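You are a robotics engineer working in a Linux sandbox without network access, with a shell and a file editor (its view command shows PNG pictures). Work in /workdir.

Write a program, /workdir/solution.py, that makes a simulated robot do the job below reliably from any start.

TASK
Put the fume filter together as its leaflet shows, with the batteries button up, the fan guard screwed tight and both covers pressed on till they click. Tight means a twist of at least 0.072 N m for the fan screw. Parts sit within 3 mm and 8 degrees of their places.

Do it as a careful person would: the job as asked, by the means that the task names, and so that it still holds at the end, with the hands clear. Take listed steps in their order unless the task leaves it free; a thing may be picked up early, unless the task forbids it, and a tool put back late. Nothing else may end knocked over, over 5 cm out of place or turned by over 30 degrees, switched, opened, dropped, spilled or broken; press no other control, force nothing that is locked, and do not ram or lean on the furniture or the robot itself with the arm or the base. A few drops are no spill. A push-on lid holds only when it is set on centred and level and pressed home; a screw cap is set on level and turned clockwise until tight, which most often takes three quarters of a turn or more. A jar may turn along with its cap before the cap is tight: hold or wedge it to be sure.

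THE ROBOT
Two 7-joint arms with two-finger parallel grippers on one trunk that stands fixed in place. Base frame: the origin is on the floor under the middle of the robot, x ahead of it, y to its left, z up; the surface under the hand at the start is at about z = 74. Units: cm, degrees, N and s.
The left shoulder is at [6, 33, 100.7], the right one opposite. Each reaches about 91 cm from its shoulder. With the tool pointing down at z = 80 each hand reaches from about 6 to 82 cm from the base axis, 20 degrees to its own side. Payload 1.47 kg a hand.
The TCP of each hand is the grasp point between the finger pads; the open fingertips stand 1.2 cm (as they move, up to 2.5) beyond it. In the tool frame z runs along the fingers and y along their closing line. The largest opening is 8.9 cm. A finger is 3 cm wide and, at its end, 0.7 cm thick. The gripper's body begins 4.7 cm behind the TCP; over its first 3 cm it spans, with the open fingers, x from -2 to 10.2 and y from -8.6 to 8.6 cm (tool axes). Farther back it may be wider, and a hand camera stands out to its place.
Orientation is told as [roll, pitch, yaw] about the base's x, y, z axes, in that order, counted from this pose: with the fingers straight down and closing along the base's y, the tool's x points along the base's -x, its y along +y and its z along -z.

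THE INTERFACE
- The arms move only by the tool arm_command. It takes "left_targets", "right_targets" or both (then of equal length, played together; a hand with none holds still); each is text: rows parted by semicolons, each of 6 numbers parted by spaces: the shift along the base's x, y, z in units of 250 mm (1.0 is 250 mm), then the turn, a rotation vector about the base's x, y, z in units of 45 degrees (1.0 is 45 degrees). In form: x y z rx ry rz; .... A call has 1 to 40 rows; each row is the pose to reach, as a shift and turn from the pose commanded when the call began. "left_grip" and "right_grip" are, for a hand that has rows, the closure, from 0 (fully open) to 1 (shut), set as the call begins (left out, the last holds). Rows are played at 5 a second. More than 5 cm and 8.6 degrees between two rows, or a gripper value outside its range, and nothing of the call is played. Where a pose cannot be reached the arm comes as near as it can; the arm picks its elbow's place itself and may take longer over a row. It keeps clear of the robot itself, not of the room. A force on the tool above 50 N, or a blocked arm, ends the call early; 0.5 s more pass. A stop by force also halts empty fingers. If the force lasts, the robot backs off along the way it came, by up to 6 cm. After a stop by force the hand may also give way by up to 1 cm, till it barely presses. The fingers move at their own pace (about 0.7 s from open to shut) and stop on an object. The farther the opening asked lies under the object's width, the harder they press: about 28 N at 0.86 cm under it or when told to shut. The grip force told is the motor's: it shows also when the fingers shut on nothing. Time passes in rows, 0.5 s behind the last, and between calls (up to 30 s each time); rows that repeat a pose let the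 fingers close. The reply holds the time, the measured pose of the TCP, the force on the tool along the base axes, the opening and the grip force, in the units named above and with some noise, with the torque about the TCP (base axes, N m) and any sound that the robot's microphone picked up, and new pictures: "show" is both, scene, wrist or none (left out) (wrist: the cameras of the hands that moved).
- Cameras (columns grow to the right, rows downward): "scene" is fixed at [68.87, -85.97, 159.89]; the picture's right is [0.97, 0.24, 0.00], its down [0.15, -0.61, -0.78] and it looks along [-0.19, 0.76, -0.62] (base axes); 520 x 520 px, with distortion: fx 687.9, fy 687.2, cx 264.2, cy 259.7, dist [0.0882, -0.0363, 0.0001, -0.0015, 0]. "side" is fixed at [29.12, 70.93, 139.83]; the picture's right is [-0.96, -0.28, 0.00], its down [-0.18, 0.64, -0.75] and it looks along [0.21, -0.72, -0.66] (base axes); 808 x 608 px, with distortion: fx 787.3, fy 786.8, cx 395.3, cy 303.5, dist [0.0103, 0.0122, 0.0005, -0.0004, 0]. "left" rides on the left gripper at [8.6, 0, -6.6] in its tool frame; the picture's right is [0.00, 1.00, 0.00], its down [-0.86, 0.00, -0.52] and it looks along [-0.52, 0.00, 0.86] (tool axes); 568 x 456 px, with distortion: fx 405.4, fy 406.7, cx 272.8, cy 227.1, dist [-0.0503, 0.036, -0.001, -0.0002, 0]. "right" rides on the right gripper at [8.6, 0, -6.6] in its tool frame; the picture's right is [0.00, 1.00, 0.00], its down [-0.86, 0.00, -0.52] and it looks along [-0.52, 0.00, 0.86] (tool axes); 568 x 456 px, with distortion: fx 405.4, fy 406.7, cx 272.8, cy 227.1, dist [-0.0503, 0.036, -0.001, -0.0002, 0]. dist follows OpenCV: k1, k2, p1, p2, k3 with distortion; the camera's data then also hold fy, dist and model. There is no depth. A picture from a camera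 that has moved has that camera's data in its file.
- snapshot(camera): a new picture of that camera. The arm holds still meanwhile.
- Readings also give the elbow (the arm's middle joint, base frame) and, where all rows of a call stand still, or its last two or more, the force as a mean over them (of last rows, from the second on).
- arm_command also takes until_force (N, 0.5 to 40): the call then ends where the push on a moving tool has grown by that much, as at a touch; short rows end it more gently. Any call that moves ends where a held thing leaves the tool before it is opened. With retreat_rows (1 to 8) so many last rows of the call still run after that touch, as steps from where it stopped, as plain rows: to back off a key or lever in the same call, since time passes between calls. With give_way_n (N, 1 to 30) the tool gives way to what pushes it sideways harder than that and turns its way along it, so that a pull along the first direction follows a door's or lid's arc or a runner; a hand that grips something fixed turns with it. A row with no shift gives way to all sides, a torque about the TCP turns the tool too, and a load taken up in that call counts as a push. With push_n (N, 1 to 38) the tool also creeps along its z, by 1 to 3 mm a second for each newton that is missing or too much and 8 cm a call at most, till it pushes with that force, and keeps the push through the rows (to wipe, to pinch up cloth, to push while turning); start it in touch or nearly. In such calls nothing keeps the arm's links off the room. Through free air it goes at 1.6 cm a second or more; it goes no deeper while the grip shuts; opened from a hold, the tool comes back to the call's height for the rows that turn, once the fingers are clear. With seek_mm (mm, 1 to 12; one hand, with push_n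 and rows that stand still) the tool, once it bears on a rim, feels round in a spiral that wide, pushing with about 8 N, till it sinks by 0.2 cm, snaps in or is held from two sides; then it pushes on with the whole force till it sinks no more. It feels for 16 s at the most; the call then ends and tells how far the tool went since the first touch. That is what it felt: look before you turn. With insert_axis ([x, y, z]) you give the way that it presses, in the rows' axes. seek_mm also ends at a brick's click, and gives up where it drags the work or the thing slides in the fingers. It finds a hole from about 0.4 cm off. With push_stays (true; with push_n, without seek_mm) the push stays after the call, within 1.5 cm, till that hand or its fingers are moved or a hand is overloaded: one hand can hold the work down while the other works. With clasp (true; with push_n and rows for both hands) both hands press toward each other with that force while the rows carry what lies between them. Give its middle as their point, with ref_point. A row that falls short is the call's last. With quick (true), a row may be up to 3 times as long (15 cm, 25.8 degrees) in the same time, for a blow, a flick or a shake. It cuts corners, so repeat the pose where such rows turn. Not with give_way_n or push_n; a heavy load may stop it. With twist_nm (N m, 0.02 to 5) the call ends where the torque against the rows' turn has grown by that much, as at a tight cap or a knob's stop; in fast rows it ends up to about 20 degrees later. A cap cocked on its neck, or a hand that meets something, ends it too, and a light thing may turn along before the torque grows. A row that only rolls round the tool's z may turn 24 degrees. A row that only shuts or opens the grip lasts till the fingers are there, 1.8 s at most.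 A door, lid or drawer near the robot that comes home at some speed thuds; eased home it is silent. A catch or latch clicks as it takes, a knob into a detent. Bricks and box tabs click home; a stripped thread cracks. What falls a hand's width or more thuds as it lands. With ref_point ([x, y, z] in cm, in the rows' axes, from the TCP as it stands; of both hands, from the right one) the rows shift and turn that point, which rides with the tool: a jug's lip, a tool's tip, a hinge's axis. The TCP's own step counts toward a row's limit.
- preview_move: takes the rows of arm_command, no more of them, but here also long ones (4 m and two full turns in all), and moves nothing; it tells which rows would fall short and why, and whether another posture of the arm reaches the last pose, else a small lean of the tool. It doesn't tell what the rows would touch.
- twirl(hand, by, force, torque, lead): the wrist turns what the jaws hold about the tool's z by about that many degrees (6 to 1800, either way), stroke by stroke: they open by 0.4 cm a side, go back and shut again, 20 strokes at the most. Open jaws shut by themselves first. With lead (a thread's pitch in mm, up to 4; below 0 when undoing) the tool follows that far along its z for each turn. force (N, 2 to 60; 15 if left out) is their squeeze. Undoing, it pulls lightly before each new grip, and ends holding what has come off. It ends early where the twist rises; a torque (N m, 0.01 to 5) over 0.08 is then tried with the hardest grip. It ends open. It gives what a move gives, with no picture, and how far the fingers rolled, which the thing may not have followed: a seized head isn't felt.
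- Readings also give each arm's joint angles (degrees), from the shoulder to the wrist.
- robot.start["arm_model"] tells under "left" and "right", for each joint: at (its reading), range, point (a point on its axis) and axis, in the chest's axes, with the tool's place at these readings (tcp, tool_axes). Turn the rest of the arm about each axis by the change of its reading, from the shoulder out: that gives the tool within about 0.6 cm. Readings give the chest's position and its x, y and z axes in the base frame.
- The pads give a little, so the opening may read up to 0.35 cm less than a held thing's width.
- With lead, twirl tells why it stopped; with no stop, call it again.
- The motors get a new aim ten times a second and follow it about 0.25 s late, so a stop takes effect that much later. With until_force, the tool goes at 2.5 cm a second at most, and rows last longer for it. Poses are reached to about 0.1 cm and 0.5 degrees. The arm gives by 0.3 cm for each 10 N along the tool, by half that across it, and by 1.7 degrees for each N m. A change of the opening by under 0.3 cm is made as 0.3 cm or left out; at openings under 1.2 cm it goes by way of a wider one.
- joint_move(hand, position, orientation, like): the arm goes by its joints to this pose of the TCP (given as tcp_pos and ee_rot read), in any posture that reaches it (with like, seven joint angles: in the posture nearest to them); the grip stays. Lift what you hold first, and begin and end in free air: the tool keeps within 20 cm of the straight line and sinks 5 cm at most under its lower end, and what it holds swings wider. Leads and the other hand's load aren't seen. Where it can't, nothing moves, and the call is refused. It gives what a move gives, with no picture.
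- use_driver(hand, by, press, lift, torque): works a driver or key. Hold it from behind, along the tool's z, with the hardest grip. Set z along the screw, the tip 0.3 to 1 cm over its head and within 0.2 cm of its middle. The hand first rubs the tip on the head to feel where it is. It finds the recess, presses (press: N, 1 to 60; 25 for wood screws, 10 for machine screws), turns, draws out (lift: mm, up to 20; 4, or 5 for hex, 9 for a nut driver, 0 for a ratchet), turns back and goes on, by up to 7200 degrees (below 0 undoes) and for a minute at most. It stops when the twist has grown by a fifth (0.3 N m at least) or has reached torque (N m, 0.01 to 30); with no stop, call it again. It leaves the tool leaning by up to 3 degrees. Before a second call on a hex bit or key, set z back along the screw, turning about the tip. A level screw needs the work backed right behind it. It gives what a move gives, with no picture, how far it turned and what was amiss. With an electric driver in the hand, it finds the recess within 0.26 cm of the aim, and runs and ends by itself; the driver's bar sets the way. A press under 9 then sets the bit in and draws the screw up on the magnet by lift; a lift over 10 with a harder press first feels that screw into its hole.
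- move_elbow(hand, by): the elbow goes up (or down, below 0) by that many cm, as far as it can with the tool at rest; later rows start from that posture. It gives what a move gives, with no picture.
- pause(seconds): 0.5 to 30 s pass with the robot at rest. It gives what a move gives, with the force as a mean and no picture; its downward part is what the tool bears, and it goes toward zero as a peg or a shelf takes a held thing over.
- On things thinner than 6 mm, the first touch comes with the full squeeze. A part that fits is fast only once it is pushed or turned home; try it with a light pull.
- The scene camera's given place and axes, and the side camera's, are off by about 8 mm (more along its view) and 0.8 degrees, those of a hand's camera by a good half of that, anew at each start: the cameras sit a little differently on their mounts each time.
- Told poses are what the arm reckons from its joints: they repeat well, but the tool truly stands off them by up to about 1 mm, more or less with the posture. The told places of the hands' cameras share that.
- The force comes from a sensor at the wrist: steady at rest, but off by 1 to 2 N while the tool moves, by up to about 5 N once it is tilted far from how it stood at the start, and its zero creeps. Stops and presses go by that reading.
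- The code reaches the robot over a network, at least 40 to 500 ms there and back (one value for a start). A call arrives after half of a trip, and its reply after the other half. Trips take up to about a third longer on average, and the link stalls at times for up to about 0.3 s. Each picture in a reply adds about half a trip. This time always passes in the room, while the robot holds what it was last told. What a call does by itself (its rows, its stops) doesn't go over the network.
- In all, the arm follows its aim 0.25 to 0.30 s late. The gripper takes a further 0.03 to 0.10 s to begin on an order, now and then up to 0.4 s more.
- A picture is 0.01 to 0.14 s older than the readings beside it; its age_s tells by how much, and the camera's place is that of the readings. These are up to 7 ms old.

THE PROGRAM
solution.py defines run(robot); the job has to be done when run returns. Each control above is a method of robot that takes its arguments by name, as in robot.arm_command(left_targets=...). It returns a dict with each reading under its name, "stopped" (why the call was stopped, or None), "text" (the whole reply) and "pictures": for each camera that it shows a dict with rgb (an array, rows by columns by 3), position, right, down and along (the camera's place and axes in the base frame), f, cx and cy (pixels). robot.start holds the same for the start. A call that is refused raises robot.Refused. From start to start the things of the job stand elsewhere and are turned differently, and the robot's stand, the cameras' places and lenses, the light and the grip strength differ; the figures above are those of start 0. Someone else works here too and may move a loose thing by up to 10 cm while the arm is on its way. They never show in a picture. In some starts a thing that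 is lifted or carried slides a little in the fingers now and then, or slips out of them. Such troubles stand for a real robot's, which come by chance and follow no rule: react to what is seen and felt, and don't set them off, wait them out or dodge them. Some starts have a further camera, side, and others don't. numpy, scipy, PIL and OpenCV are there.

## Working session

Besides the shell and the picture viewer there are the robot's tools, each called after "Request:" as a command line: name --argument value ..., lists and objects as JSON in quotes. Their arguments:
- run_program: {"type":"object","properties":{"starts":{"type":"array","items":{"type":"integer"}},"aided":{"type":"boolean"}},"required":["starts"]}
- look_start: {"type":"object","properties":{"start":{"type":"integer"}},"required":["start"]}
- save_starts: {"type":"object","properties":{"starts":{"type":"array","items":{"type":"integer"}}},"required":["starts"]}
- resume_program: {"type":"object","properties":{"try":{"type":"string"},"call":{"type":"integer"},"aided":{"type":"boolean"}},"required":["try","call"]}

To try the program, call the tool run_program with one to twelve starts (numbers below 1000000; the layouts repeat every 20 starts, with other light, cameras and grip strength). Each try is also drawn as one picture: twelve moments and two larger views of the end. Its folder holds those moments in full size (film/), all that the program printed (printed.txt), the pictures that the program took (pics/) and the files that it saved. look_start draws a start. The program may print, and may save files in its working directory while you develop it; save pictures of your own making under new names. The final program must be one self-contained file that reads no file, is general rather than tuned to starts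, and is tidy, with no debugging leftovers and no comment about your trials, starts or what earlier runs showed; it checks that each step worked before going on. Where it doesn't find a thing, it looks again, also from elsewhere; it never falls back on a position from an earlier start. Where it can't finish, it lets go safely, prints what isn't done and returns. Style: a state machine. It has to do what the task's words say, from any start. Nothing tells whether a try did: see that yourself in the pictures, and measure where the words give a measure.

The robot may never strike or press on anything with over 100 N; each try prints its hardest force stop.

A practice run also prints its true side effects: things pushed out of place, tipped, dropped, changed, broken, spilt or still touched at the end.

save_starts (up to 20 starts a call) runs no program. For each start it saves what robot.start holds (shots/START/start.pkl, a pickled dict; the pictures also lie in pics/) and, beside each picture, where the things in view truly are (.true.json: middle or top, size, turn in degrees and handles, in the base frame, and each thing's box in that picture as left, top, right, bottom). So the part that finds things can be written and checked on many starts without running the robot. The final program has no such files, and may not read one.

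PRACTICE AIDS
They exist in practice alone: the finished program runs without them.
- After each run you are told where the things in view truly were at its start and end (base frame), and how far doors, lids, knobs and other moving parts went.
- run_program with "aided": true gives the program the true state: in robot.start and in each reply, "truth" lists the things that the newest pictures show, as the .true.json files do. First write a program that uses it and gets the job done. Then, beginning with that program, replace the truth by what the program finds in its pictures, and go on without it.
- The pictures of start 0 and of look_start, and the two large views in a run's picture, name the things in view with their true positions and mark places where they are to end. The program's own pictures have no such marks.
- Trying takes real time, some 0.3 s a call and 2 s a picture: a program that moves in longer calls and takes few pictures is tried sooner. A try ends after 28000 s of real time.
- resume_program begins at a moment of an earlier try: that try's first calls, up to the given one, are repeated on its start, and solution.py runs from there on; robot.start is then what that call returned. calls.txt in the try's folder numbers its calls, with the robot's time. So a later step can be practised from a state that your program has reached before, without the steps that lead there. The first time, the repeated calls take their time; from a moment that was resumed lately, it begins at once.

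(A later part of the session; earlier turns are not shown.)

```bash
cd /workdir; cat src/d_things.py src/e_calibration.py
```

```text
# --------------------------------------------------------------------------- the things
# The housing's frame lies in the middle of its deck, with x toward the fan.

DECK = 78.5            # where the search for the housing begins
BOARD_TOP, TABLE_TOP, COLLAR = -3.6, -4.5, 0.4
FAN_X, SCREW_Y, WELL_X, WELL_Y = 5.5, 2.7, -7.4, 1.2
SLOTS = ((-4.4, 1.08), (-2.5, 1.68), (-0.3, 1.68))
SLOT_LENGTH = 4.68


def housing_edges():
    edges = Edges.rectangle(np.zeros(3), 18.4, 8.0) + Edges.ring(FAN_X * X, 1.99, 1)
    for side in (-1, 1):
        edges += Edges.ring(np.array([FAN_X, side * SCREW_Y, 0]), 0.245, 1)
        edges += Edges.ring(np.array([WELL_X, side * WELL_Y, COLLAR]), 0.935, 1)
    for x, width in SLOTS:
        edges += Edges.rectangle(np.array([x, 0, COLLAR]), width, SLOT_LENGTH, 1)
    return edges


HOUSING_EDGES = housing_edges()
HOUSING_BOXES = Boxes.spanning((-9.2, 9.2, -4, 4, BOARD_TOP, 0), (-5.2, 1.0, -2.6, 2.6, 0, COLLAR),
                               (-8.7, -6.1, -2.45, 2.45, 0, COLLAR),
                               (2.65, 8.35, -2, 2, 0, COLLAR), (4, 7, -3.75, 3.75, 0, COLLAR))
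BOARD = (-33, 33, -22, 11)
BOARD_BOXES = Boxes.spanning((*BOARD, TABLE_TOP, BOARD_TOP))
BENCH_BOXES = BOARD_BOXES + Boxes.spanning((-80, 80, -60, 60, -12, TABLE_TOP))
UNSEEN_BOXES = Boxes.spanning(  # whatever else may lie beyond the board's ends
    (-80, BOARD[0] - 4, -30, 20, TABLE_TOP, -0.3), (BOARD[1] + 4, 80, -30, 20, TABLE_TOP, -0.3))
BLOCK_BOXES = Boxes.spanning(  # the wooden blocks that are fixed to the board
    (-10.05, 10.05, -3.5, -1.5, BOARD_TOP, -2.9), (-10.05, 10.05, 1.5, 3.5, BOARD_TOP, -2.9),
    (-8.7, -6.7, -4.85, 4.85, BOARD_TOP, -2.9), (6.7, 8.7, -4.85, 4.85, BOARD_TOP, -2.9),
    (13.6, 19.4, -9.7, -7.3, BOARD_TOP, -2.3), (25.3, 27.7, -10.7, -8.3, BOARD_TOP, -0.6),
    (-27.7, -27.05, -7.2, -4.8, BOARD_TOP, -2.5), (-25.95, -25.3, -7.2, -4.8, BOARD_TOP, -2.5))
LEAFLET_WIDTH, LEAFLET_LENGTH, LEAFLET_SLOPE = 42.0, 30.0, 62.0
LEAFLET_BOXES = Boxes.spanning((-LEAFLET_WIDTH / 2, LEAFLET_WIDTH / 2, 0, LEAFLET_LENGTH, -1.5, 0))


@dataclass(eq=False)
class Grip:
    """A way to hold a part: the tool's pose in its frame, with the fingertips level with the
    point that is gripped; they go from least to most deeper."""
    pose: np.ndarray
    width: float
    least: float
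    most: float
    cost: float
    fits: bool = False  # good for fitting the part into its seat

    @property
    def tilt(self):
        return angle_between(self.pose[:3, 2], -Z)

    def tool(self, depth):
        return self.pose @ shift(z=depth - fingertip(self.width))


def approach(across, tilt, offset=0.0, height=0.0, skew=0.0, lean=0.0):
    """The tool on an upright part: closing along one of its axes, tilted about that axis, turned by
    skew and tilted again by lean. It passes the point at a height on the part's axis by offset."""
    return frame(-Z, across, height * Z) @ turn(Y, -tilt) @ turn(Z, skew) @ turn(Y, -lean) @ shift(-offset)


@dataclass(eq=False)
class Kind:
    name: str
    count: int
    size: tuple
    colours: tuple  # names of Shades, the most telling first
    edges: Edges
    skin: np.ndarray
    boxes: Boxes
    turns: list  # the rotations that leave it the same
    rests: list  # the rotations in which it stays on a level surface, the handiest first
    grips: list
    tell: Edges = Edges()  # the edges that tell its top from its foot
    trust: float = 0.15    # how much its colours count against its edges

    @property
    def is_round(self):
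        return self.turns is ROUND

    def hull(self):
        """The points on which it may rest."""
        return self.edges.points[::1 + len(self.edges.points) // 250]

    def resting(self, rest):
        """Its pose over a level surface on which it rests in this rotation."""
        return raised(rest, -place(rest, self.edges.points)[:, 2].min())


UPRIGHT, FLAT, ON_EDGE, UPSIDE_DOWN = np.eye(4), turn(Y, 90), turn(X, 90), turn(X, 180)
ROUND = [turn(Z, yaw) for yaw in range(0, 360, 15)]
HALF_TURN = [UPRIGHT, turn(Z, 180)]
ANY_END = HALF_TURN + [UPSIDE_DOWN, turn(Y, 180)]
HEAD, SCREW_TIP = 1.05, -1.3  # the middle of a screw's head and its tip, along the screw


def block_grips(size, bite, fitting, axes=(0, 1)):
    """Grips of a block, at least bite deep; fitting gives the cost of each axis that may fit it."""
    least, most = bite - size[2] / 2, min(size[2] / 2, 2.4 - size[2] / 2)
    grips = [Grip(approach((X, Y)[axis], 0, offset), size[axis], least, most,
                  fitting.get(axis, 0.5) + abs(offset), axis in fitting)
             for axis in axes for offset in (0, 0.4, -0.4)]
    poses = [(approach((X, Y)[axis], side * tilt, offset), 1 + tilt / 30 + abs(offset))
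             for axis in axes for side in (1, -1) for offset in (0, 0.6, -0.6)
             for tilt in (20, 35, 45, 60, 90, 120, 135, 180)]
    poses += [(approach((X, Y)[axis], 90, skew=skew, lean=lean), 5 + abs(lean) / 30)
              for axis in axes for skew in (90, -90) for lean in (0, 20, -20)]
    for pose, cost in poses:
        _, width, length = np.abs(pose[:3, :3].T) @ size
        grips.append(Grip(pose, width, bite - length / 2, min(0.6, 3.4 - length / 2), cost))
    return grips


def screw_grips():
    """A screw is fitted with its head in the pads' corner: so it goes from lying to upright in one move.
    The other grips only move it, and hold it by the head or from end to end."""
    grips = [Grip(approach(Y, tilt, -1.17, HEAD), 0.9, 0.15, 0.3, abs(tilt - 30) / 20, True)
             for tilt in (24, 28, 33, 38)]
    slants = [(0, offset) for offset in (0, 0.8, -0.8, 1.25, -1.25)] + [
        (side * lean, side * 1.15) for lean in (12, 24, 40, 56) for side in (1, -1)]
    for (lean, offset), side in itertools.product(slants, (1, -1)):
        cost = 1 + abs(lean) / 20 + abs(offset) / 4
        grips += [Grip(approach(Y, side * 84, offset, HEAD, skew, lean), 0.9, 0.1, 0.47, cost + abs(skew) / 15)
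                  for skew in (0, 20, -20, 40, -40)]
        grips += [Grip(approach(Y, 84, offset, 0, side * 90, lean), 2.6, 0.1, 0.47, cost + 4)]
    return grips


def block(name, count, size, colours, turns, bite, fitting, marks=Edges(), tell=Edges()):
    rests = [UPRIGHT, FLAT, ON_EDGE] + [UPSIDE_DOWN] * (turns is HALF_TURN)
    return Kind(name, count, size, colours, Edges.box(np.array(size) - 0.02) + marks, box_skin(size),
                Boxes(np.zeros(3), np.eye(3), np.array(size) / 2), turns, rests,
                block_grips(size, bite, fitting), tell=tell)


def cap(name, size, colours, bite, fitting, marks=Edges()):
    hollow = Edges.rectangle(-size[2] / 2 * Z, size[0] - 0.45, size[1] - 0.45, 1, -Z)
    return block(name, 1, size, colours, HALF_TURN, bite, fitting, marks, hollow)


def opening_edges(top, *rings):
    """The openings in the top of the fan or its guard."""
    edges = Edges.ring(top * Z, 2.1, 1)
    for radius, dark in rings:
        edges += Edges.ring(top * Z, radius, dark)
    for side in (-1, 1):
        edges += Edges.ring(np.array([0, side * SCREW_Y, top]), 0.305, 1)
    return edges


BATTERY = Kind("battery", 2, (1.8, 1.8, 5.2), ("green",),
               Edges.cylinder(0.9, -2.57, 2.42) + Edges.ring(2.45 * Z, 0.69),
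               round_skin(0.9, -2.6, 2.45, ends=False), Boxes.rod(0.9, -2.6, 2.6), ROUND,
               [UPRIGHT, FLAT, UPSIDE_DOWN], block_grips((1.8, 1.8, 5.2), 1.0, {1: 0}, (1,)),
               tell=Edges.ring(2.6 * Z, 0.28, rim=True) + Edges.wall(0.28, 2.45, 2.6))
FILTER = block("yellow filter", 1, (1.0, 4.6, 5.2), ("yellow",), ANY_END, 1.0, {0: 0, 1: 0.6})
FILTER.skin = FILTER.skin[(np.abs(FILTER.skin[:, 0, 1:]) > (1.9, 2.2)).any(1)]  # its frame alone is yellow
CARTRIDGE = block("carbon cartridge", 2, (1.6, 4.6, 5.2), ("dark",), ANY_END, 1.0, {1: 0})
FAN = block("fan", 1, (5.0, 6.8, 1.4), ("orange", "dark"), HALF_TURN, 0.6, {0: 0, 1: 0.2}, opening_edges(0.7))
GUARD = cap("fan guard", (5.6, 7.4, 0.9), ("grille",), 0.45, {0: 0, 1: 0.2},
            opening_edges(0.45, (1.73, -1), (1.5, 1), (1.17, -1), (0.95, 1)))
GUARD.skin = round_skin(2.0, -0.45, 0.45)[-12:]  # the grille alone tells it from the table
BLUE_COVER = cap("blue cover", (6.7, 5.7, 2.4), ("blue",), 1.0, {1: 0})
GREEN_COVER = cap("green cover", (3.1, 5.4, 2.4), ("green",), 1.0, {1: 0})
SCREW = Kind("screw", 2, (0.9, 0.9, 2.6), ("shiny",),
             Edges.cylinder(0.45, 0.82, 1.28, 0.1) + Edges.wall(0.24, -1.2, 0.8, spacing=0.12)
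             + Edges.ring(SCREW_TIP * Z, 0.16, normal=-Z, rim=True) + Edges(core=Boxes.rod(0.39, 0.84, 1.26)),
             np.r_[round_skin(0.45, 0.8, 1.3, 0.2), round_skin(0.24, SCREW_TIP, 0.8, 0.2, False)],
             Boxes.rod(0.45, 0.8, 1.3) + Boxes.rod(0.24, SCREW_TIP, 0.8), ROUND,
             [turn(Y, 84), UPSIDE_DOWN], screw_grips(), trust=0.3)


def handle_edges():
    """The driver's handle: square with round corners, black between a yellow collar and cap."""
    heights = np.array([-0.25, 0.05, 0.3, 0.77, 1.0, 1.25, 1.5, 1.8, 2.1, 2.4, 2.7, 3.0, 3.3, 3.6,
                        3.95, 4.25, 4.45, 4.6, 4.69, 4.74])
    radii = np.array([1.24, 1.34, 1.31, 1.25, 1.32, 1.41, 1.47, 1.54, 1.57, 1.59, 1.59, 1.59, 1.59, 1.6,
                      1.61, 1.53, 1.34, 1.07, 0.58, 0.02])
    outs = compass(36)
    outs = outs / (np.abs(outs) ** 2.8).sum(1, keepdims=True) ** (1 / 2.8) * (0.97, 1.03, 1)
    return (Edges.skin(radii[:, None, None] * outs + heights[:, None, None] * Z, {3: 1, 14: -1})
            + Edges.ring(heights[0] * Z, 1.3, normal=-Z, rim=True)
            + Edges(core=Boxes.rod(1.05, -0.2, 4.4) + Boxes.rod(1.33, 1.9, 4.1)))


DRIVER_TIP = -4.75
DRIVER = Kind("screwdriver", 1, (3.1, 3.3, 9.5), ("yellow", "dark"),
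              handle_edges() + Edges.cylinder(0.25, DRIVER_TIP + 0.4, -0.3),
              np.r_[round_skin(1.6, 1.3, 4.6, 0.6), round_skin(1.3, -0.25, 1.3, 0.6, False)],
              Boxes.rod(1.7, 1.4, 4.75) + Boxes.rod(1.35, -0.3, 1.4) + Boxes.rod(0.3, DRIVER_TIP, -0.3),
              [UPRIGHT], [turn(axis, 88) for axis in (Y, X, -Y, -X)],
              [Grip(approach(across, tilt, 0, 2.9), 3.1 + 0.2 * abs(across[1]), 1.0 - abs(tilt) / 60,
                    2.2 - abs(tilt) / 40, abs(tilt) / 20, abs(tilt) < 90)
               for across in (X, Y, -X, -Y) for tilt in (0, 30, -30, 45, -45, 60, -60, 90, -90)])
KINDS = (DRIVER, FAN, BLUE_COVER, GREEN_COVER, GUARD, BATTERY, CARTRIDGE, FILTER, SCREW)  # as searched for
STAND = shift(26.5, -9.5, BOARD_TOP - DRIVER_TIP)


@dataclass(eq=False)
class Part:
    kind: Kind
    pose: np.ndarray
    fitted: bool = False

    @property
    def boxes(self):
        return self.kind.boxes.at(self.pose)


# --------------------------------------------------------------------------- calibration

def finger_edges():
    """The outline of the open fingers as the hand's camera sees it, in the tool frame."""
    edges = Edges()
    for side in (-1, 1):
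        for start, end, dark in FINGER_OUTLINE:
            start, end = (np.add(p, (0, OPEN / 2, fingertip(OPEN))) * (1, side, 1) for p in (start, end))
            edges += Edges.line(start, end, X, -Z, dark * (1, side, 1), 0.1)
    return edges


FINGER_OUTLINE = (((-1.1, 0, -0.095), (1.1, 0, -0.095), -Z), ((-1.48, 0, -0.4), (-1.48, 0, -3.0), X),
                  ((1.6, 0.675, -0.4), (1.6, 0.675, -1.7), -Y), ((1.45, 0.2, -0.082), (1.45, 0.7, -0.082), -Z))
FINGER_EDGES = finger_edges()


def plan_view(view, pose, half_size, scale):
    """A view laid flat on the xy plane of a pose, and where that shows something."""
    xs, ys = (np.arange(-half, half + 1e-6, 1 / scale) for half in half_size)
    points = place(pose, np.stack([*np.meshgrid(xs, ys), np.zeros((len(ys), len(xs)))], -1))
    pixels = view.project(points)
    return view.sample(pixels, view.soft), view.inside(pixels) & (view.sample(pixels, view.free) > 0)


def spot_housing(view):
    """The housing's rough pose in a view and how well it matches, from 0 to 1."""
    scale, half = 5, 34
    middle = view.on_level(view.centre, DECK)[0]
    picture, shown = plan_view(view, shift(*middle), (half, half), scale)
    shade = np.log(picture[..., 2] + 10)
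    shade = np.where(shown, shade, np.median(shade[shown])).astype(np.float32)
    x, y = np.meshgrid(np.arange(-50, 51) / scale, np.arange(-24, 25) / scale)
    pattern = np.where((np.abs(x) < 9.2) & (np.abs(y) < 4), 1.0, 0.5)
    pattern[(np.hypot(x - FAN_X, y) < 2) | (np.hypot(x - WELL_X, np.abs(y) - WELL_Y) < 0.94)] = 0.2
    for slot_x, width in SLOTS:
        pattern[(np.abs(x - slot_x) < width / 2) & (np.abs(y) < SLOT_LENGTH / 2)] = 0.0
    pattern = cv2.GaussianBlur(pattern.astype(np.float32), (0, 0), 0.8)
    grain = np.random.default_rng(0).normal(0, 0.03, shade.shape).astype(np.float32)
    best = (None, 0.0)
    for yaw in range(0, 360, 5):
        spin = cv2.getRotationMatrix2D((half * scale, half * scale), yaw, 1)
        turned = cv2.warpAffine(shade, spin, shade.shape, borderMode=cv2.BORDER_REPLICATE) + grain
        _, match, _, (column, row) = cv2.minMaxLoc(
            cv2.matchTemplate(turned, pattern, cv2.TM_CCOEFF_NORMED))
        if match > best[1]:
            offset = shift((column + 50) / scale - half, (row + 24) / scale - half)
            best = (shift(*middle) @ turn(Z, yaw) @ offset, match)
    return best


def mark_housing(view, housing):
    """The housing's edges in a view whose camera may sit well off its told place."""
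    guesses = [view.pose @ nudge((0, 0, depth, 0, 0, roll)) @ inverse(view.pose) @ housing
               for depth in (-0.7, 0, 0.7) for roll in (-1, 0, 1)]
    fits = [fit_pose([view], HOUSING_EDGES, guess, (3,) * 6, FAR, view.fingers(0.6)) for guess in guesses]
    return max(fits, key=lambda fit: fit.share)


def calibrate(views, housing):
    """Sets one hand's mount from its views of the housing and of its own open fingers.
    Returns the housing's pose, or None where too few views show it."""
    mount = views[0].mount
    fits = [mark_housing(view, housing) for view in views]
    seen = [fit.marks[0] for fit in fits if fit.share > 0.75 and fit.count > 200]
    if len(seen) < 4:
        return None

    spreads = np.ravel([(0.6,) * 6, (0.1, 0.1, 0.04, 0.03, 0.03, 0.1), (2, 2, 1, 0.1, 0.1, 3)]
                       + [(0.04,) * 3 + (0.08,) * 3] * len(seen))

    def errors(values, fingers):
        camera, tool, pose, *wobbles = (nudge(step) for step in values.reshape(-1, 6))
        return np.concatenate(
            [marks.errors(housing @ pose, marks.view.told @ camera @ wobble)
             for marks, wobble in zip(seen, wobbles)]
            + [marks.errors(inverse(LENS) @ tool, camera) for marks in fingers])

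    def improved(values, scale, fingers):
        weights = np.concatenate([marks.weights for marks in seen + fingers])
        values = values + robust_solve(lambda more: errors(values + more, fingers),
                                       weights, spreads, scale, values)
        mount.camera, mount.tool = nudge(values[:6]), nudge(values[6:12])
        return values

    values = np.zeros(len(spreads))
    for scale in (100, 20, 3, 1):
        values = improved(values, scale, [])
    for reach, slide in ((8, 16), (8, 0), (5, 0), (3, 0), (2, 0)):
        fingers = [find_marks(view, FINGER_EDGES, view.tool, reach, Boxes(), slide) for view in views]
        values = improved(values, 0.7 * reach, fingers)
    deck = place(housing, [[(x, y, 0) for x in range(-8, 3) for y in (-3.3, 3.3)]])
    mount.white = np.median([marks.view.sample(marks.view.project(deck), marks.view.tint)[0]
                             for marks in seen], (0, 1))
    return housing @ nudge(values[12:18])


def spot_leaflet(views, housing):
    """The pose of the leaflet's foot: the first long edge behind the board. None if there is none."""
    scale, half, found = 10, (36, 3), []
    for yaw in np.arange(-4, 4.1, 0.5):
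        strip = housing @ shift(0, 15, TABLE_TOP) @ turn(Z, yaw)
        steps = shown = 0
        for view in views:
            picture, seen = plan_view(view, strip, half, scale)
            shade, seen = np.log(picture.mean(2) + 4), seen[3:] & seen[:-3]
            steps, shown = steps + seen * np.clip(shade[3:] - shade[:-3], -0.15, 0.15), shown + seen
        runs = ndimage.uniform_filter1d(steps / np.maximum(shown, 1), int(LEAFLET_WIDTH * scale), 1, mode="constant")
        runs *= np.linspace(1.25, 0.75, len(runs))[:, None]
        row, column = np.unravel_index(runs.argmax(), runs.shape)
        found.append((runs.max(), strip @ shift(column / scale - half[0], (row + 1.5) / scale - half[1])))
    strength, foot = max(found, key=lambda entry: entry[0])
    return foot @ turn(X, LEAFLET_SLOPE) if strength > 0.03 else None
```

```bash
cd /workdir; cat src/f_search.py
```

```text
# --------------------------------------------------------------------------- finding the parts

class Trouble(Exception):
    """A step did not work out."""


class World:
    """What is known of the bench."""

    def __init__(self):
        self.housing = self.leaflet = None
        self.parts = []
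        self.mishaps = []  # the tool's poses at which taking a part has failed

    def level(self, height):
        return self.housing[2, 3] + height

    def loose(self, kind):
        return [part for part in self.parts if part.kind is kind and not part.fitted]

    def slide(self, motion):
        """The board has moved, with all that is on it."""
        self.housing = motion @ self.housing
        for part in self.parts:
            part.pose = motion @ part.pose

    def follow(self, views, without=None, screens=Boxes()):
        """Brings the board's place up to date from views of the housing."""
        screens = sum((part.boxes.grown(0.1) for part in self.parts if part is not without), screens)
        fit = refit(views, HOUSING_EDGES, self.housing, (0.15, 0.15, 1e-3, 1e-3, 1e-3, 0.25), screens)
        note("housing", six(inverse(self.housing) @ fit.pose), round(fit.share, 2), fit.count); show(views[-1], HOUSING_EDGES, fit.pose, "housing")  #DEV
        if fit.share > 0.6 and fit.count > 50:
            self.slide(fit.pose @ inverse(self.housing))

    def screw_hole(self, screw, views, screens=Boxes()):
        """The top of the guard's hole that is nearest to a pose, as the views show it.
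        They also tell whether the board has moved."""
        guard = next(part for part in self.parts if part.kind is GUARD)
        fit = refit(views, GUARD.edges, guard.pose, (0.15, 0.15, 0.03, 0.2, 0.2, 1),
                    self.screens(guard) + screens)
        note("guard", six(inverse(guard.pose) @ fit.pose), round(fit.share, 2), fit.count); show(views[0], GUARD.edges, fit.pose, "guard")  #DEV
        pose = fit.pose if fit.share > 0.5 else guard.pose
        if distance(pose, guard.pose) > 0.2:
            self.slide(shift(*(pose - guard.pose)[:2, 3]))
        holes = place(pose, [(0, side * SCREW_Y, GUARD.size[2] / 2) for side in (1, -1)])
        return min(holes, key=lambda hole: np.linalg.norm(hole - screw[:3, 3]))

    def lacks_screw(self, seat, views):
        """Whether one of the views shows that a screw's seat is empty."""
        return any(looks_empty(view, self.screw_hole(seat, [view])) for view in views)

    def stands_plainly(self, part):
        """Whether a part stands upright on the board, with its middle well within the edge."""
        pose = inverse(self.housing) @ part.pose
        return (pose[2, 2] > 0.999 and abs(pose[2, 3] - part.kind.size[2] / 2 - BOARD_TOP) < 0.2
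                and (pose[:2, 3] - 1 > BOARD[::2]).all() and (pose[:2, 3] + 1 < BOARD[1::2]).all())

    def fixtures(self, without=None):
        """The blocks, the housing and the parts that are in their seats."""
        return sum((part.boxes for part in self.parts if part.fitted and part is not without),
                   (HOUSING_BOXES + BLOCK_BOXES).at(self.housing))

    def things(self, without=None):
        """All that stands on the bench."""
        boxes = self.fixtures(without) + LEAFLET_BOXES.at(self.leaflet)
        return sum((part.boxes for part in self.parts if not part.fitted and part is not without), boxes)

    def screens(self, without=None):
        """What may hide a part's edges."""
        return (self.things(without) + BOARD_BOXES.at(self.housing)).grown(-0.08)

    def floor(self, points, without=None):
        """The height of what lies under each point, loose parts aside."""
        x, y, _ = np.moveaxis(place(inverse(self.housing), points), -1, 0)
        corners = (self.fixtures(without).at(inverse(self.housing)) + BOARD_BOXES).corners()
        height = np.full(x.shape, TABLE_TOP)
        for low, high in zip(corners.min(1), corners.max(1)):
            over = (x > low[0]) & (x < high[0]) & (y > low[1]) & (y < high[1])
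            height[over] = np.maximum(height[over], high[2])
        return self.level(height)

    def within(self, points):
        """Which points lie on or round the board, and before the leaflet."""
        x, y, _ = np.moveaxis(place(inverse(self.housing), points), -1, 0)
        along, _, before = np.moveaxis(place(inverse(self.leaflet), points), -1, 0)
        return ((x > BOARD[0] - 12) & (x < BOARD[1] + 14) & (y > BOARD[2] - 5) & (y < BOARD[3] + 12)
                & ((before > 0.1) | (np.abs(along) > LEAFLET_WIDTH / 2 + 1)))


class Shades:
    """For each pixel of a view, from 0 to 1, how well it fits the look of each kind of part."""

    def __init__(self, view, world):
        self.free = view.free > 0
        self.greener, self.bluer = np.moveaxis(view.tint - view.mount.white.astype(np.float32), 2, 0).copy()
        self.light = np.log(view.soft.max(2) + 10)
        plain = np.log(view.rgb.mean(2) + 10)
        self.detail = np.abs(cv2.GaussianBlur(plain, (0, 0), 0.6) - cv2.GaussianBlur(plain, (0, 0), 1.6))
        self.scale = view.focal[0] / (view.eye[2] - world.level(BOARD_TOP))  # pixels to a cm
        self.housing = view.outline(HOUSING_BOXES.at(world.housing)) > 0
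        self.wood = view.covered(BOARD_BOXES.at(world.housing)) & ~self.housing
        self.table = ~(self.wood | self.housing | view.covered(LEAFLET_BOXES.at(world.leaflet)))

    def usual(self, image, surface):
        chosen = surface & self.free
        return np.percentile(image[chosen], 60) if chosen.any() else 0.0

    def thin(self, image, across):
        """By how much streaks and spots up to so many cm across stand over their ground."""
        disc = cv2.getStructuringElement(cv2.MORPH_ELLIPSE, (2 * round(across * self.scale / 2) + 1,) * 2)
        return cv2.morphologyEx(image, cv2.MORPH_TOPHAT, disc)

    def green(self):
        return ramp(self.greener - 0.6 * self.bluer, 0.13, 0.24) * ramp(self.greener, 0.06, 0.18)

    def blue(self):
        return ramp(self.bluer, 0.28, 0.45) * ramp(self.bluer - self.greener, 0.1, 0.25)

    def yellow(self):
        return ramp(self.bluer - 1.3 * self.greener, -0.38, -0.58)

    def orange(self):
        return ramp(self.greener - 0.25 * self.bluer, -0.14, -0.22)

    def grey(self):
        """Neither coloured nor wood."""
        wood = min(self.usual(self.bluer, self.wood), -0.3)
        return (ramp(self.bluer, wood + 0.05, wood + 0.2) * (1 - self.blue)
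                * ramp(self.greener - self.bluer, 0.3, 0.2) * (1 - self.green))

    def dark(self):
        darker = self.wood.astype(np.float32)
        for surface in (self.housing, self.table):
            darker[surface] = ramp(self.light[surface] - self.usual(self.light, surface), -0.1, -0.45)
        return self.grey * darker

    def grille(self):
        slots = cv2.GaussianBlur(self.thin(-self.light, 0.6), (0, 0), 0.4 * self.scale)
        return ramp(slots, 0.03, 0.15) * cv2.GaussianBlur(self.grey, (0, 0), 0.4 * self.scale)

    def shiny(self):
        detail = cv2.GaussianBlur(self.detail, (0, 0), 1.1)
        busy = ramp(detail - 1.3 * np.median(detail), 0.003, 0.025)
        corners = cv2.cornerMinEigenVal(self.light, 2 * round(0.8 * self.scale) + 1)
        compact = ramp(np.sqrt(np.maximum(corners, 0)) * self.scale, 0.08, 0.25)  # no part of a long line
        gleam = np.where(self.wood, self.thin(self.bluer, 1.5), 0.5 * self.thin(self.light, 1.3))
        return compact * (0.4 * busy + 0.6 * ramp(gleam, 0.03, 0.25) * np.minimum(1, 0.3 + 2 * busy))


def off_rest(kind, pose):
    """How many degrees a pose leans from the nearest in which the part rests on a level surface."""
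    return angle_between(nearest_up(kind, pose), pose[2, :3])


def nearest_up(kind, pose):
    """The part's own axis that would point up if it settled from this pose."""
    if kind.is_round:
        ups = [np.r_[unit(pose[2, :2] + 1e-9) * np.linalg.norm(rest[2, :2]), rest[2, 2]] for rest in kind.rests]
    else:
        ups = [(rest @ spin)[2, :3] for rest in kind.rests for spin in kind.turns]
    return max(ups, key=lambda up: up @ pose[2, :3])


def is_level(kind, pose):
    return off_rest(kind, pose) < 3


class Search:
    """Looks for one kind of part in some views: first by its colours, then by its edges."""

    def __init__(self, world, kind, views, without=None):
        self.world, self.kind, self.views, self.without = world, kind, views, without
        self.screens = world.screens(without)
        self.votes = {view: self.votes_of(view, kind.colours) for view in views}

    def votes_of(self, view, colours):
        """For each pixel, from -1 to 1, whether it shows such a part; 0 where it cannot tell."""
        view.shades = view.shades or Shades(view, self.world)
        likeness = np.max([getattr(view.shades, colour) for colour in colours], 0)
        known = sum((part.boxes for part in self.world.parts if part is not self.without),
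                    BLOCK_BOXES.at(self.world.housing))
        clear = view.free * (1 - view.outline(known.grown(0.1)))
        return cv2.GaussianBlur(((2 * likeness - 1) * clear).astype(np.float32), (0, 0), 0.8)

    def seeds(self, most, thorough):
        """The patches that look most like the part: a point of each, and from where it was seen."""
        found, span = [], sorted(self.kind.size)[1]
        for view in self.views:
            votes = self.votes[view] if thorough else (
                self.votes_of(view, self.kind.colours[:1]) * (view.shades.wood + 0.6 * view.shades.table))
            votes = np.maximum(votes, 0)[::2, ::2]
            blur = max(0.25 * span, 0.35) * view.shades.scale / 2
            weight = cv2.GaussianBlur(votes, (0, 0), blur) - 0.8 * cv2.GaussianBlur(votes, (0, 0), 3 * blur)
            peaks = (weight == ndimage.maximum_filter(weight, int(2 * blur) + 3)) & (weight > 0.02)
            pixels = [2 * pixel for pixel in np.argwhere(peaks)[:, ::-1] if view.inside(2 * pixel, 12)]
            for column, row in pixels:
                point = view.on_level((column, row), self.world.level(BOARD_TOP + min(self.kind.size) / 2))[0]
                found.append((weight[row // 2, column // 2], point, view.eye))
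        seeds = []
        for _, point, eye in sorted(found, key=lambda entry: -entry[0]):
            if self.world.within(point) and all(np.linalg.norm(point - other) > 0.4 * span + 1 for other, _ in seeds):
                seeds.append((point, eye))
        return seeds[:most]

    def best_views(self, point, most=4):
        """The nearest views that show a point."""
        shown = [view for view in self.views if view.inside(view.project(point), 15)
                 and not (view.fingers() + self.screens).hide(view.eye, point[None])[0]]
        return sorted(shown, key=lambda view: np.linalg.norm(view.eye - point))[:most]

    def attitudes(self, leaning):
        """Rotations to try: the part's rests, or else the leans between them, at all yaws."""
        kind = self.kind
        if leaning:
            leans = (22, 45, 68) + (112, 135) * (kind in (SCREW, DRIVER))
            rests = [turn(axis, lean) for axis in (Y, X)[:2 - kind.is_round] for lean in leans]
        else:
            rests = kind.rests[:2 if kind.is_round else 3]
        upright = [kind.is_round and abs(rest[2, 2]) > 0.99 for rest in rests]
        whole = leaning or kind in (SCREW, DRIVER)
        return [turn(Z, yaw) @ rest for rest, same in zip(rests, upright)
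                for yaw in range(0, 1 if same else 360 if whole else 180, 15 if leaning else 10)]

    def levels(self, point, eye):
        """The heights of the surfaces on which a part that is seen along this ray may rest."""
        heights = self.world.level(np.arange(TABLE_TOP, 4, 0.5))
        ray = eye + np.outer((heights - eye[2]) / (point[2] - eye[2]), point - eye)
        points = ray[:, None] + 1.2 * compass(4)
        floors = self.world.floor(points, self.without)
        over = points[..., 2] - floors
        return np.unique(np.round(floors[(over > 0) & (over < max(self.kind.size) / 2 + 0.5)], 2))[:3]

    def evidence(self, pose, view, shifts):
        """How well a view's edges and colours bear out a pose, for each of some shifts of it."""
        middle = pose[:3, 3]
        edges, skin = self.kind.edges.at(pose), self.kind.skin @ pose[:3, :3].T
        areas = skin[:, 1] @ unit(view.eye - middle)
        some, patches = (np.flatnonzero(shown) for shown in (edges.facing(view.eye), areas > 0))
        some, patches = some[::1 + len(some) // 70], patches[::1 + len(patches) // 50]
        points, count = np.r_[edges.points[some], middle + skin[patches, 0]], len(some)
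        pixels = view.project(points)
        ways = view.project(points[:count] + 0.01 * edges.ways[some]) - pixels[:count]
        layers = np.round(np.arctan2(ways[:, 0], -ways[:, 1]) * 8 / np.pi).astype(int) % 8
        shown = view.inside(pixels) & ~self.screens.hide(view.eye, points + 0.03 * (view.eye - points))
        moves = view.project(middle + shifts) - view.project(middle)
        columns, rows = (np.clip((pixels[:, None, k] + moves[:, k] + 0.5).astype(int), 0, view.size[k] - 1)
                         for k in (0, 1))
        shown = shown[:, None] * view.free[rows, columns]
        edged = view.slopes[layers[:, None], rows[:count], columns[:count]].astype(float) * shown[:count]
        coloured = self.votes[view][rows[count:], columns[count:]] * shown[count:]
        return edged.mean(0) + self.kind.trust * areas[patches] @ coloured / (areas[patches].sum() + 1e-6)

    def guesses(self, point, eye, views, leaning, most=5):
        """The poses near a seed that the views bear out best."""
        steps = np.linspace(-1, 1, 17) * (0.4 + max(self.kind.size) / 4.5)
        shifts = np.array([(x, y, 0) for x in steps for y in steps])
        found = []
        for level, attitude in itertools.product(self.levels(point, eye), self.attitudes(leaning)):
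            height = level - place(attitude, self.kind.hull)[:, 2].min()
            pose = placed_at(attitude, eye + (point - eye) * (height - eye[2]) / (point[2] - eye[2]))
            merits = sum(self.evidence(pose, view, shifts) for view in views)
            found.append((merits.max(), shift(*shifts[merits.argmax()]) @ pose))
        found.sort(key=lambda entry: -entry[0])
        return [pose for merit, pose in found[:most] if merit > 0.6 * found[0][0]]

    def polished(self, pose, views, leaning):
        """A guess moved in ever smaller steps to where the evidence is greatest, and its merit."""
        slants = range(-leaning, leaning + 1)
        ways = np.array(list(itertools.product(range(-3, 4), range(-3, 4), slants)))
        for size in (1.0, 0.6, 0.35, 0.2):
            tries, shifts = [], 0.1 * size * ways
            for yaw, lean in itertools.product((0, -1, 1), slants):
                spin = turn(Z, 5 * size * yaw) @ turn(np.cross(Z, pose[:3, 2]) + 1e-9, 9 * size * lean)
                turned = placed_at(spin @ pose, pose[:3, 3])
                merits = sum(self.evidence(turned, view, shifts) for view in views) / len(views)
                tries.append((merits.max(), shift(*shifts[merits.argmax()]) @ turned))
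            merit, pose = max(tries, key=lambda entry: entry[0])
        ends = np.outer((-2.7, 2.7), unit(pose[:3, 2] * (1, 1, 0) + 1e-9))
        beyond = sum(self.evidence(pose, view, ends) for view in views) / len(views)
        return pose, 2 * (merit - max(0.0, beyond.max()))  # a rib or a line of print runs on past its ends

    def levelled(self, pose):
        """The nearest pose in which the part rests on a level surface."""
        way = pose[:3, :3] @ nearest_up(self.kind, pose)
        level = placed_at(turn(np.cross(way, Z) + 1e-9, angle_between(way, Z)) @ pose, pose[:3, 3])
        floors = self.world.floor(pose[:3, 3] + 0.3 * compass(4), self.without)
        drops = floors - place(level, self.kind.edges.points)[:, 2].min()
        return raised(level, drops[np.abs(drops).argmin()])

    def fitted(self, guess, views, spreads, pivot=None):
        """A guess moved onto the edges in the views, and its merit from 0 to 1."""
        fit = fit_pose(views, self.kind.edges, guess, spreads, NEAR, self.screens, pivot)
        skin, votes, areas = self.kind.skin @ fit.pose[:3, :3].T, 0.0, 1e-6
        for view in views:
            pixels = view.project(fit.pose[:3, 3] + skin[:, 0])
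            shown = np.maximum(skin[:, 1] @ unit(view.eye - fit.pose[:3, 3]), 0) * view.inside(pixels)
            votes, areas = votes + shown @ view.sample(pixels[None], self.votes[view])[0], areas + shown.sum()
        return fit.pose, fit.share * (0.75 + 0.25 * votes / areas)

    def track(self, pose, views):
        """A known pose brought up to date, and its merit. Its height and lean are kept."""
        if self.kind is SCREW:
            return self.polished(pose, views, False)
        lean = 0.03 if is_level(self.kind, pose) and self.kind is not DRIVER else 2.0
        yaw = 0.01 if self.kind.is_round and abs(pose[2, 2]) > 0.99 else 6.0
        return self.fitted(pose, views, (0.4, 0.4, 0.01 + lean / 20, lean, lean, yaw))

    def refined(self, guess, views):
        """The best pose near a guess, and its merit; lying level unless the views speak against it."""
        if self.kind is SCREW:
            found = [self.polished(guess, views, not is_level(SCREW, guess))]
        else:
            found = [self.fitted(guess, views, (0.4, 0.4, 0.15, 5, 5, 8))]
        if off_rest(self.kind, found[0][0]) < 20:
            found = found[is_level(self.kind, found[0][0]):] + [self.track(self.levelled(found[0][0]), views)]
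        return max(found, key=self.rank)

    def rank(self, entry):
        """A merit, less what makes the pose unlikely."""
        pose, merit = entry
        if self.kind.boxes.at(pose).grown(-0.2).gap(self.screens) < 0:
            return merit - 1
        merit -= 0.1 * sum(distance(pose, mishap) < 5 for mishap in self.world.mishaps)
        return (merit - 0.07 * (not is_level(self.kind, pose))
                - 0.05 * (abs(nearest_up(self.kind, pose)[2] ** 2 - self.kind.rests[0][2, 2] ** 2) > 0.5))

    def righted(self, pose, views):
        """The pose or its turn upside down, whichever the telling edges bear out better."""
        def telling(candidate):
            fit = Fit(candidate, [find_marks(view, self.kind.tell, candidate, 3, self.screens + view.fingers())
                                  for view in views])
            return sum(marks.support(candidate, 1.5) for marks in fit.marks) - 0.4 * fit.count + candidate[2, 2]
        flips = [] if self.kind in (SCREW, DRIVER) else [pose @ UPSIDE_DOWN]
        return max([pose] + flips, key=telling)

    def around(self, point, eye, thorough=True):
        """The best pose near a seed and its rank, or None."""
        views, found = self.best_views(point), []
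        for leaning in (False, True) if views else ():
            best = max(map(self.rank, found), default=0.0)
            clear = len(self.levels(point, eye)) == 1
            if not leaning or (best < 0.72 and (thorough or not clear)):
                found += [self.refined(guess, views) for guess in self.guesses(point, eye, views[:3], leaning)]
        best = max(found, key=self.rank, default=None)
        return best and (best[0], self.rank(best) - 0.2 * (len(views) == 1))

    def best(self, thorough, shunned=()):
        """The likeliest pose of such a part and its rank, or None."""
        found = []
        for point, eye in self.seeds(12 if thorough else 6, thorough):
            entry = self.around(point, eye, thorough)
            if entry and all(distance(entry[0], pose) > 1.5 for pose in shunned):
                found.append(entry)
                if entry[1] > 0.6 and is_level(self.kind, entry[0]):
                    break
        return likeliest(found)

    def near(self, point):
        """The likeliest pose of such a part at or round a point and its rank, or None."""
        found = self.around(point, self.views[0].eye)
        return found if found and found[1] > 0.6 else likeliest((found, self.best(True)))

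    def in_stand(self):
        """The likeliest pose of the driver in its stand, where it may lean a little, and its merit."""
        tip = self.world.housing @ STAND @ shift(z=DRIVER_TIP)
        views = self.best_views(place(tip, -2 * DRIVER_TIP * Z))
        if not views:
            return self.world.housing @ STAND, 0.0
        leans = [UPRIGHT] + [turn(axis, 3) for axis in compass(4)]
        return likeliest(self.fitted(tip @ lean @ turn(Z, yaw) @ shift(z=-DRIVER_TIP), views,
                                     (0.05, 0.05, 0.03, 2, 2, 10), tip)
                         for lean in leans for yaw in range(-20, 160, 30))


def likeliest(entries):
    return max(filter(None, entries), key=lambda entry: entry[1], default=None)


def looks_empty(view, hole):
    """Whether a screw hole in the guard shows as a dark spot."""
    inside, around = (view.sample(view.project(hole + points)[None], view.soft)[0].mean(1)
                      for points in (np.r_[0.08 * compass(12), 0.2 * compass(12)], 0.55 * compass(24)))
    note("hole", round(np.percentile(inside, 85) / np.percentile(around, 60), 2))  #DEV
    return np.percentile(inside, 85) < 0.78 * np.percentile(around, 60)
```

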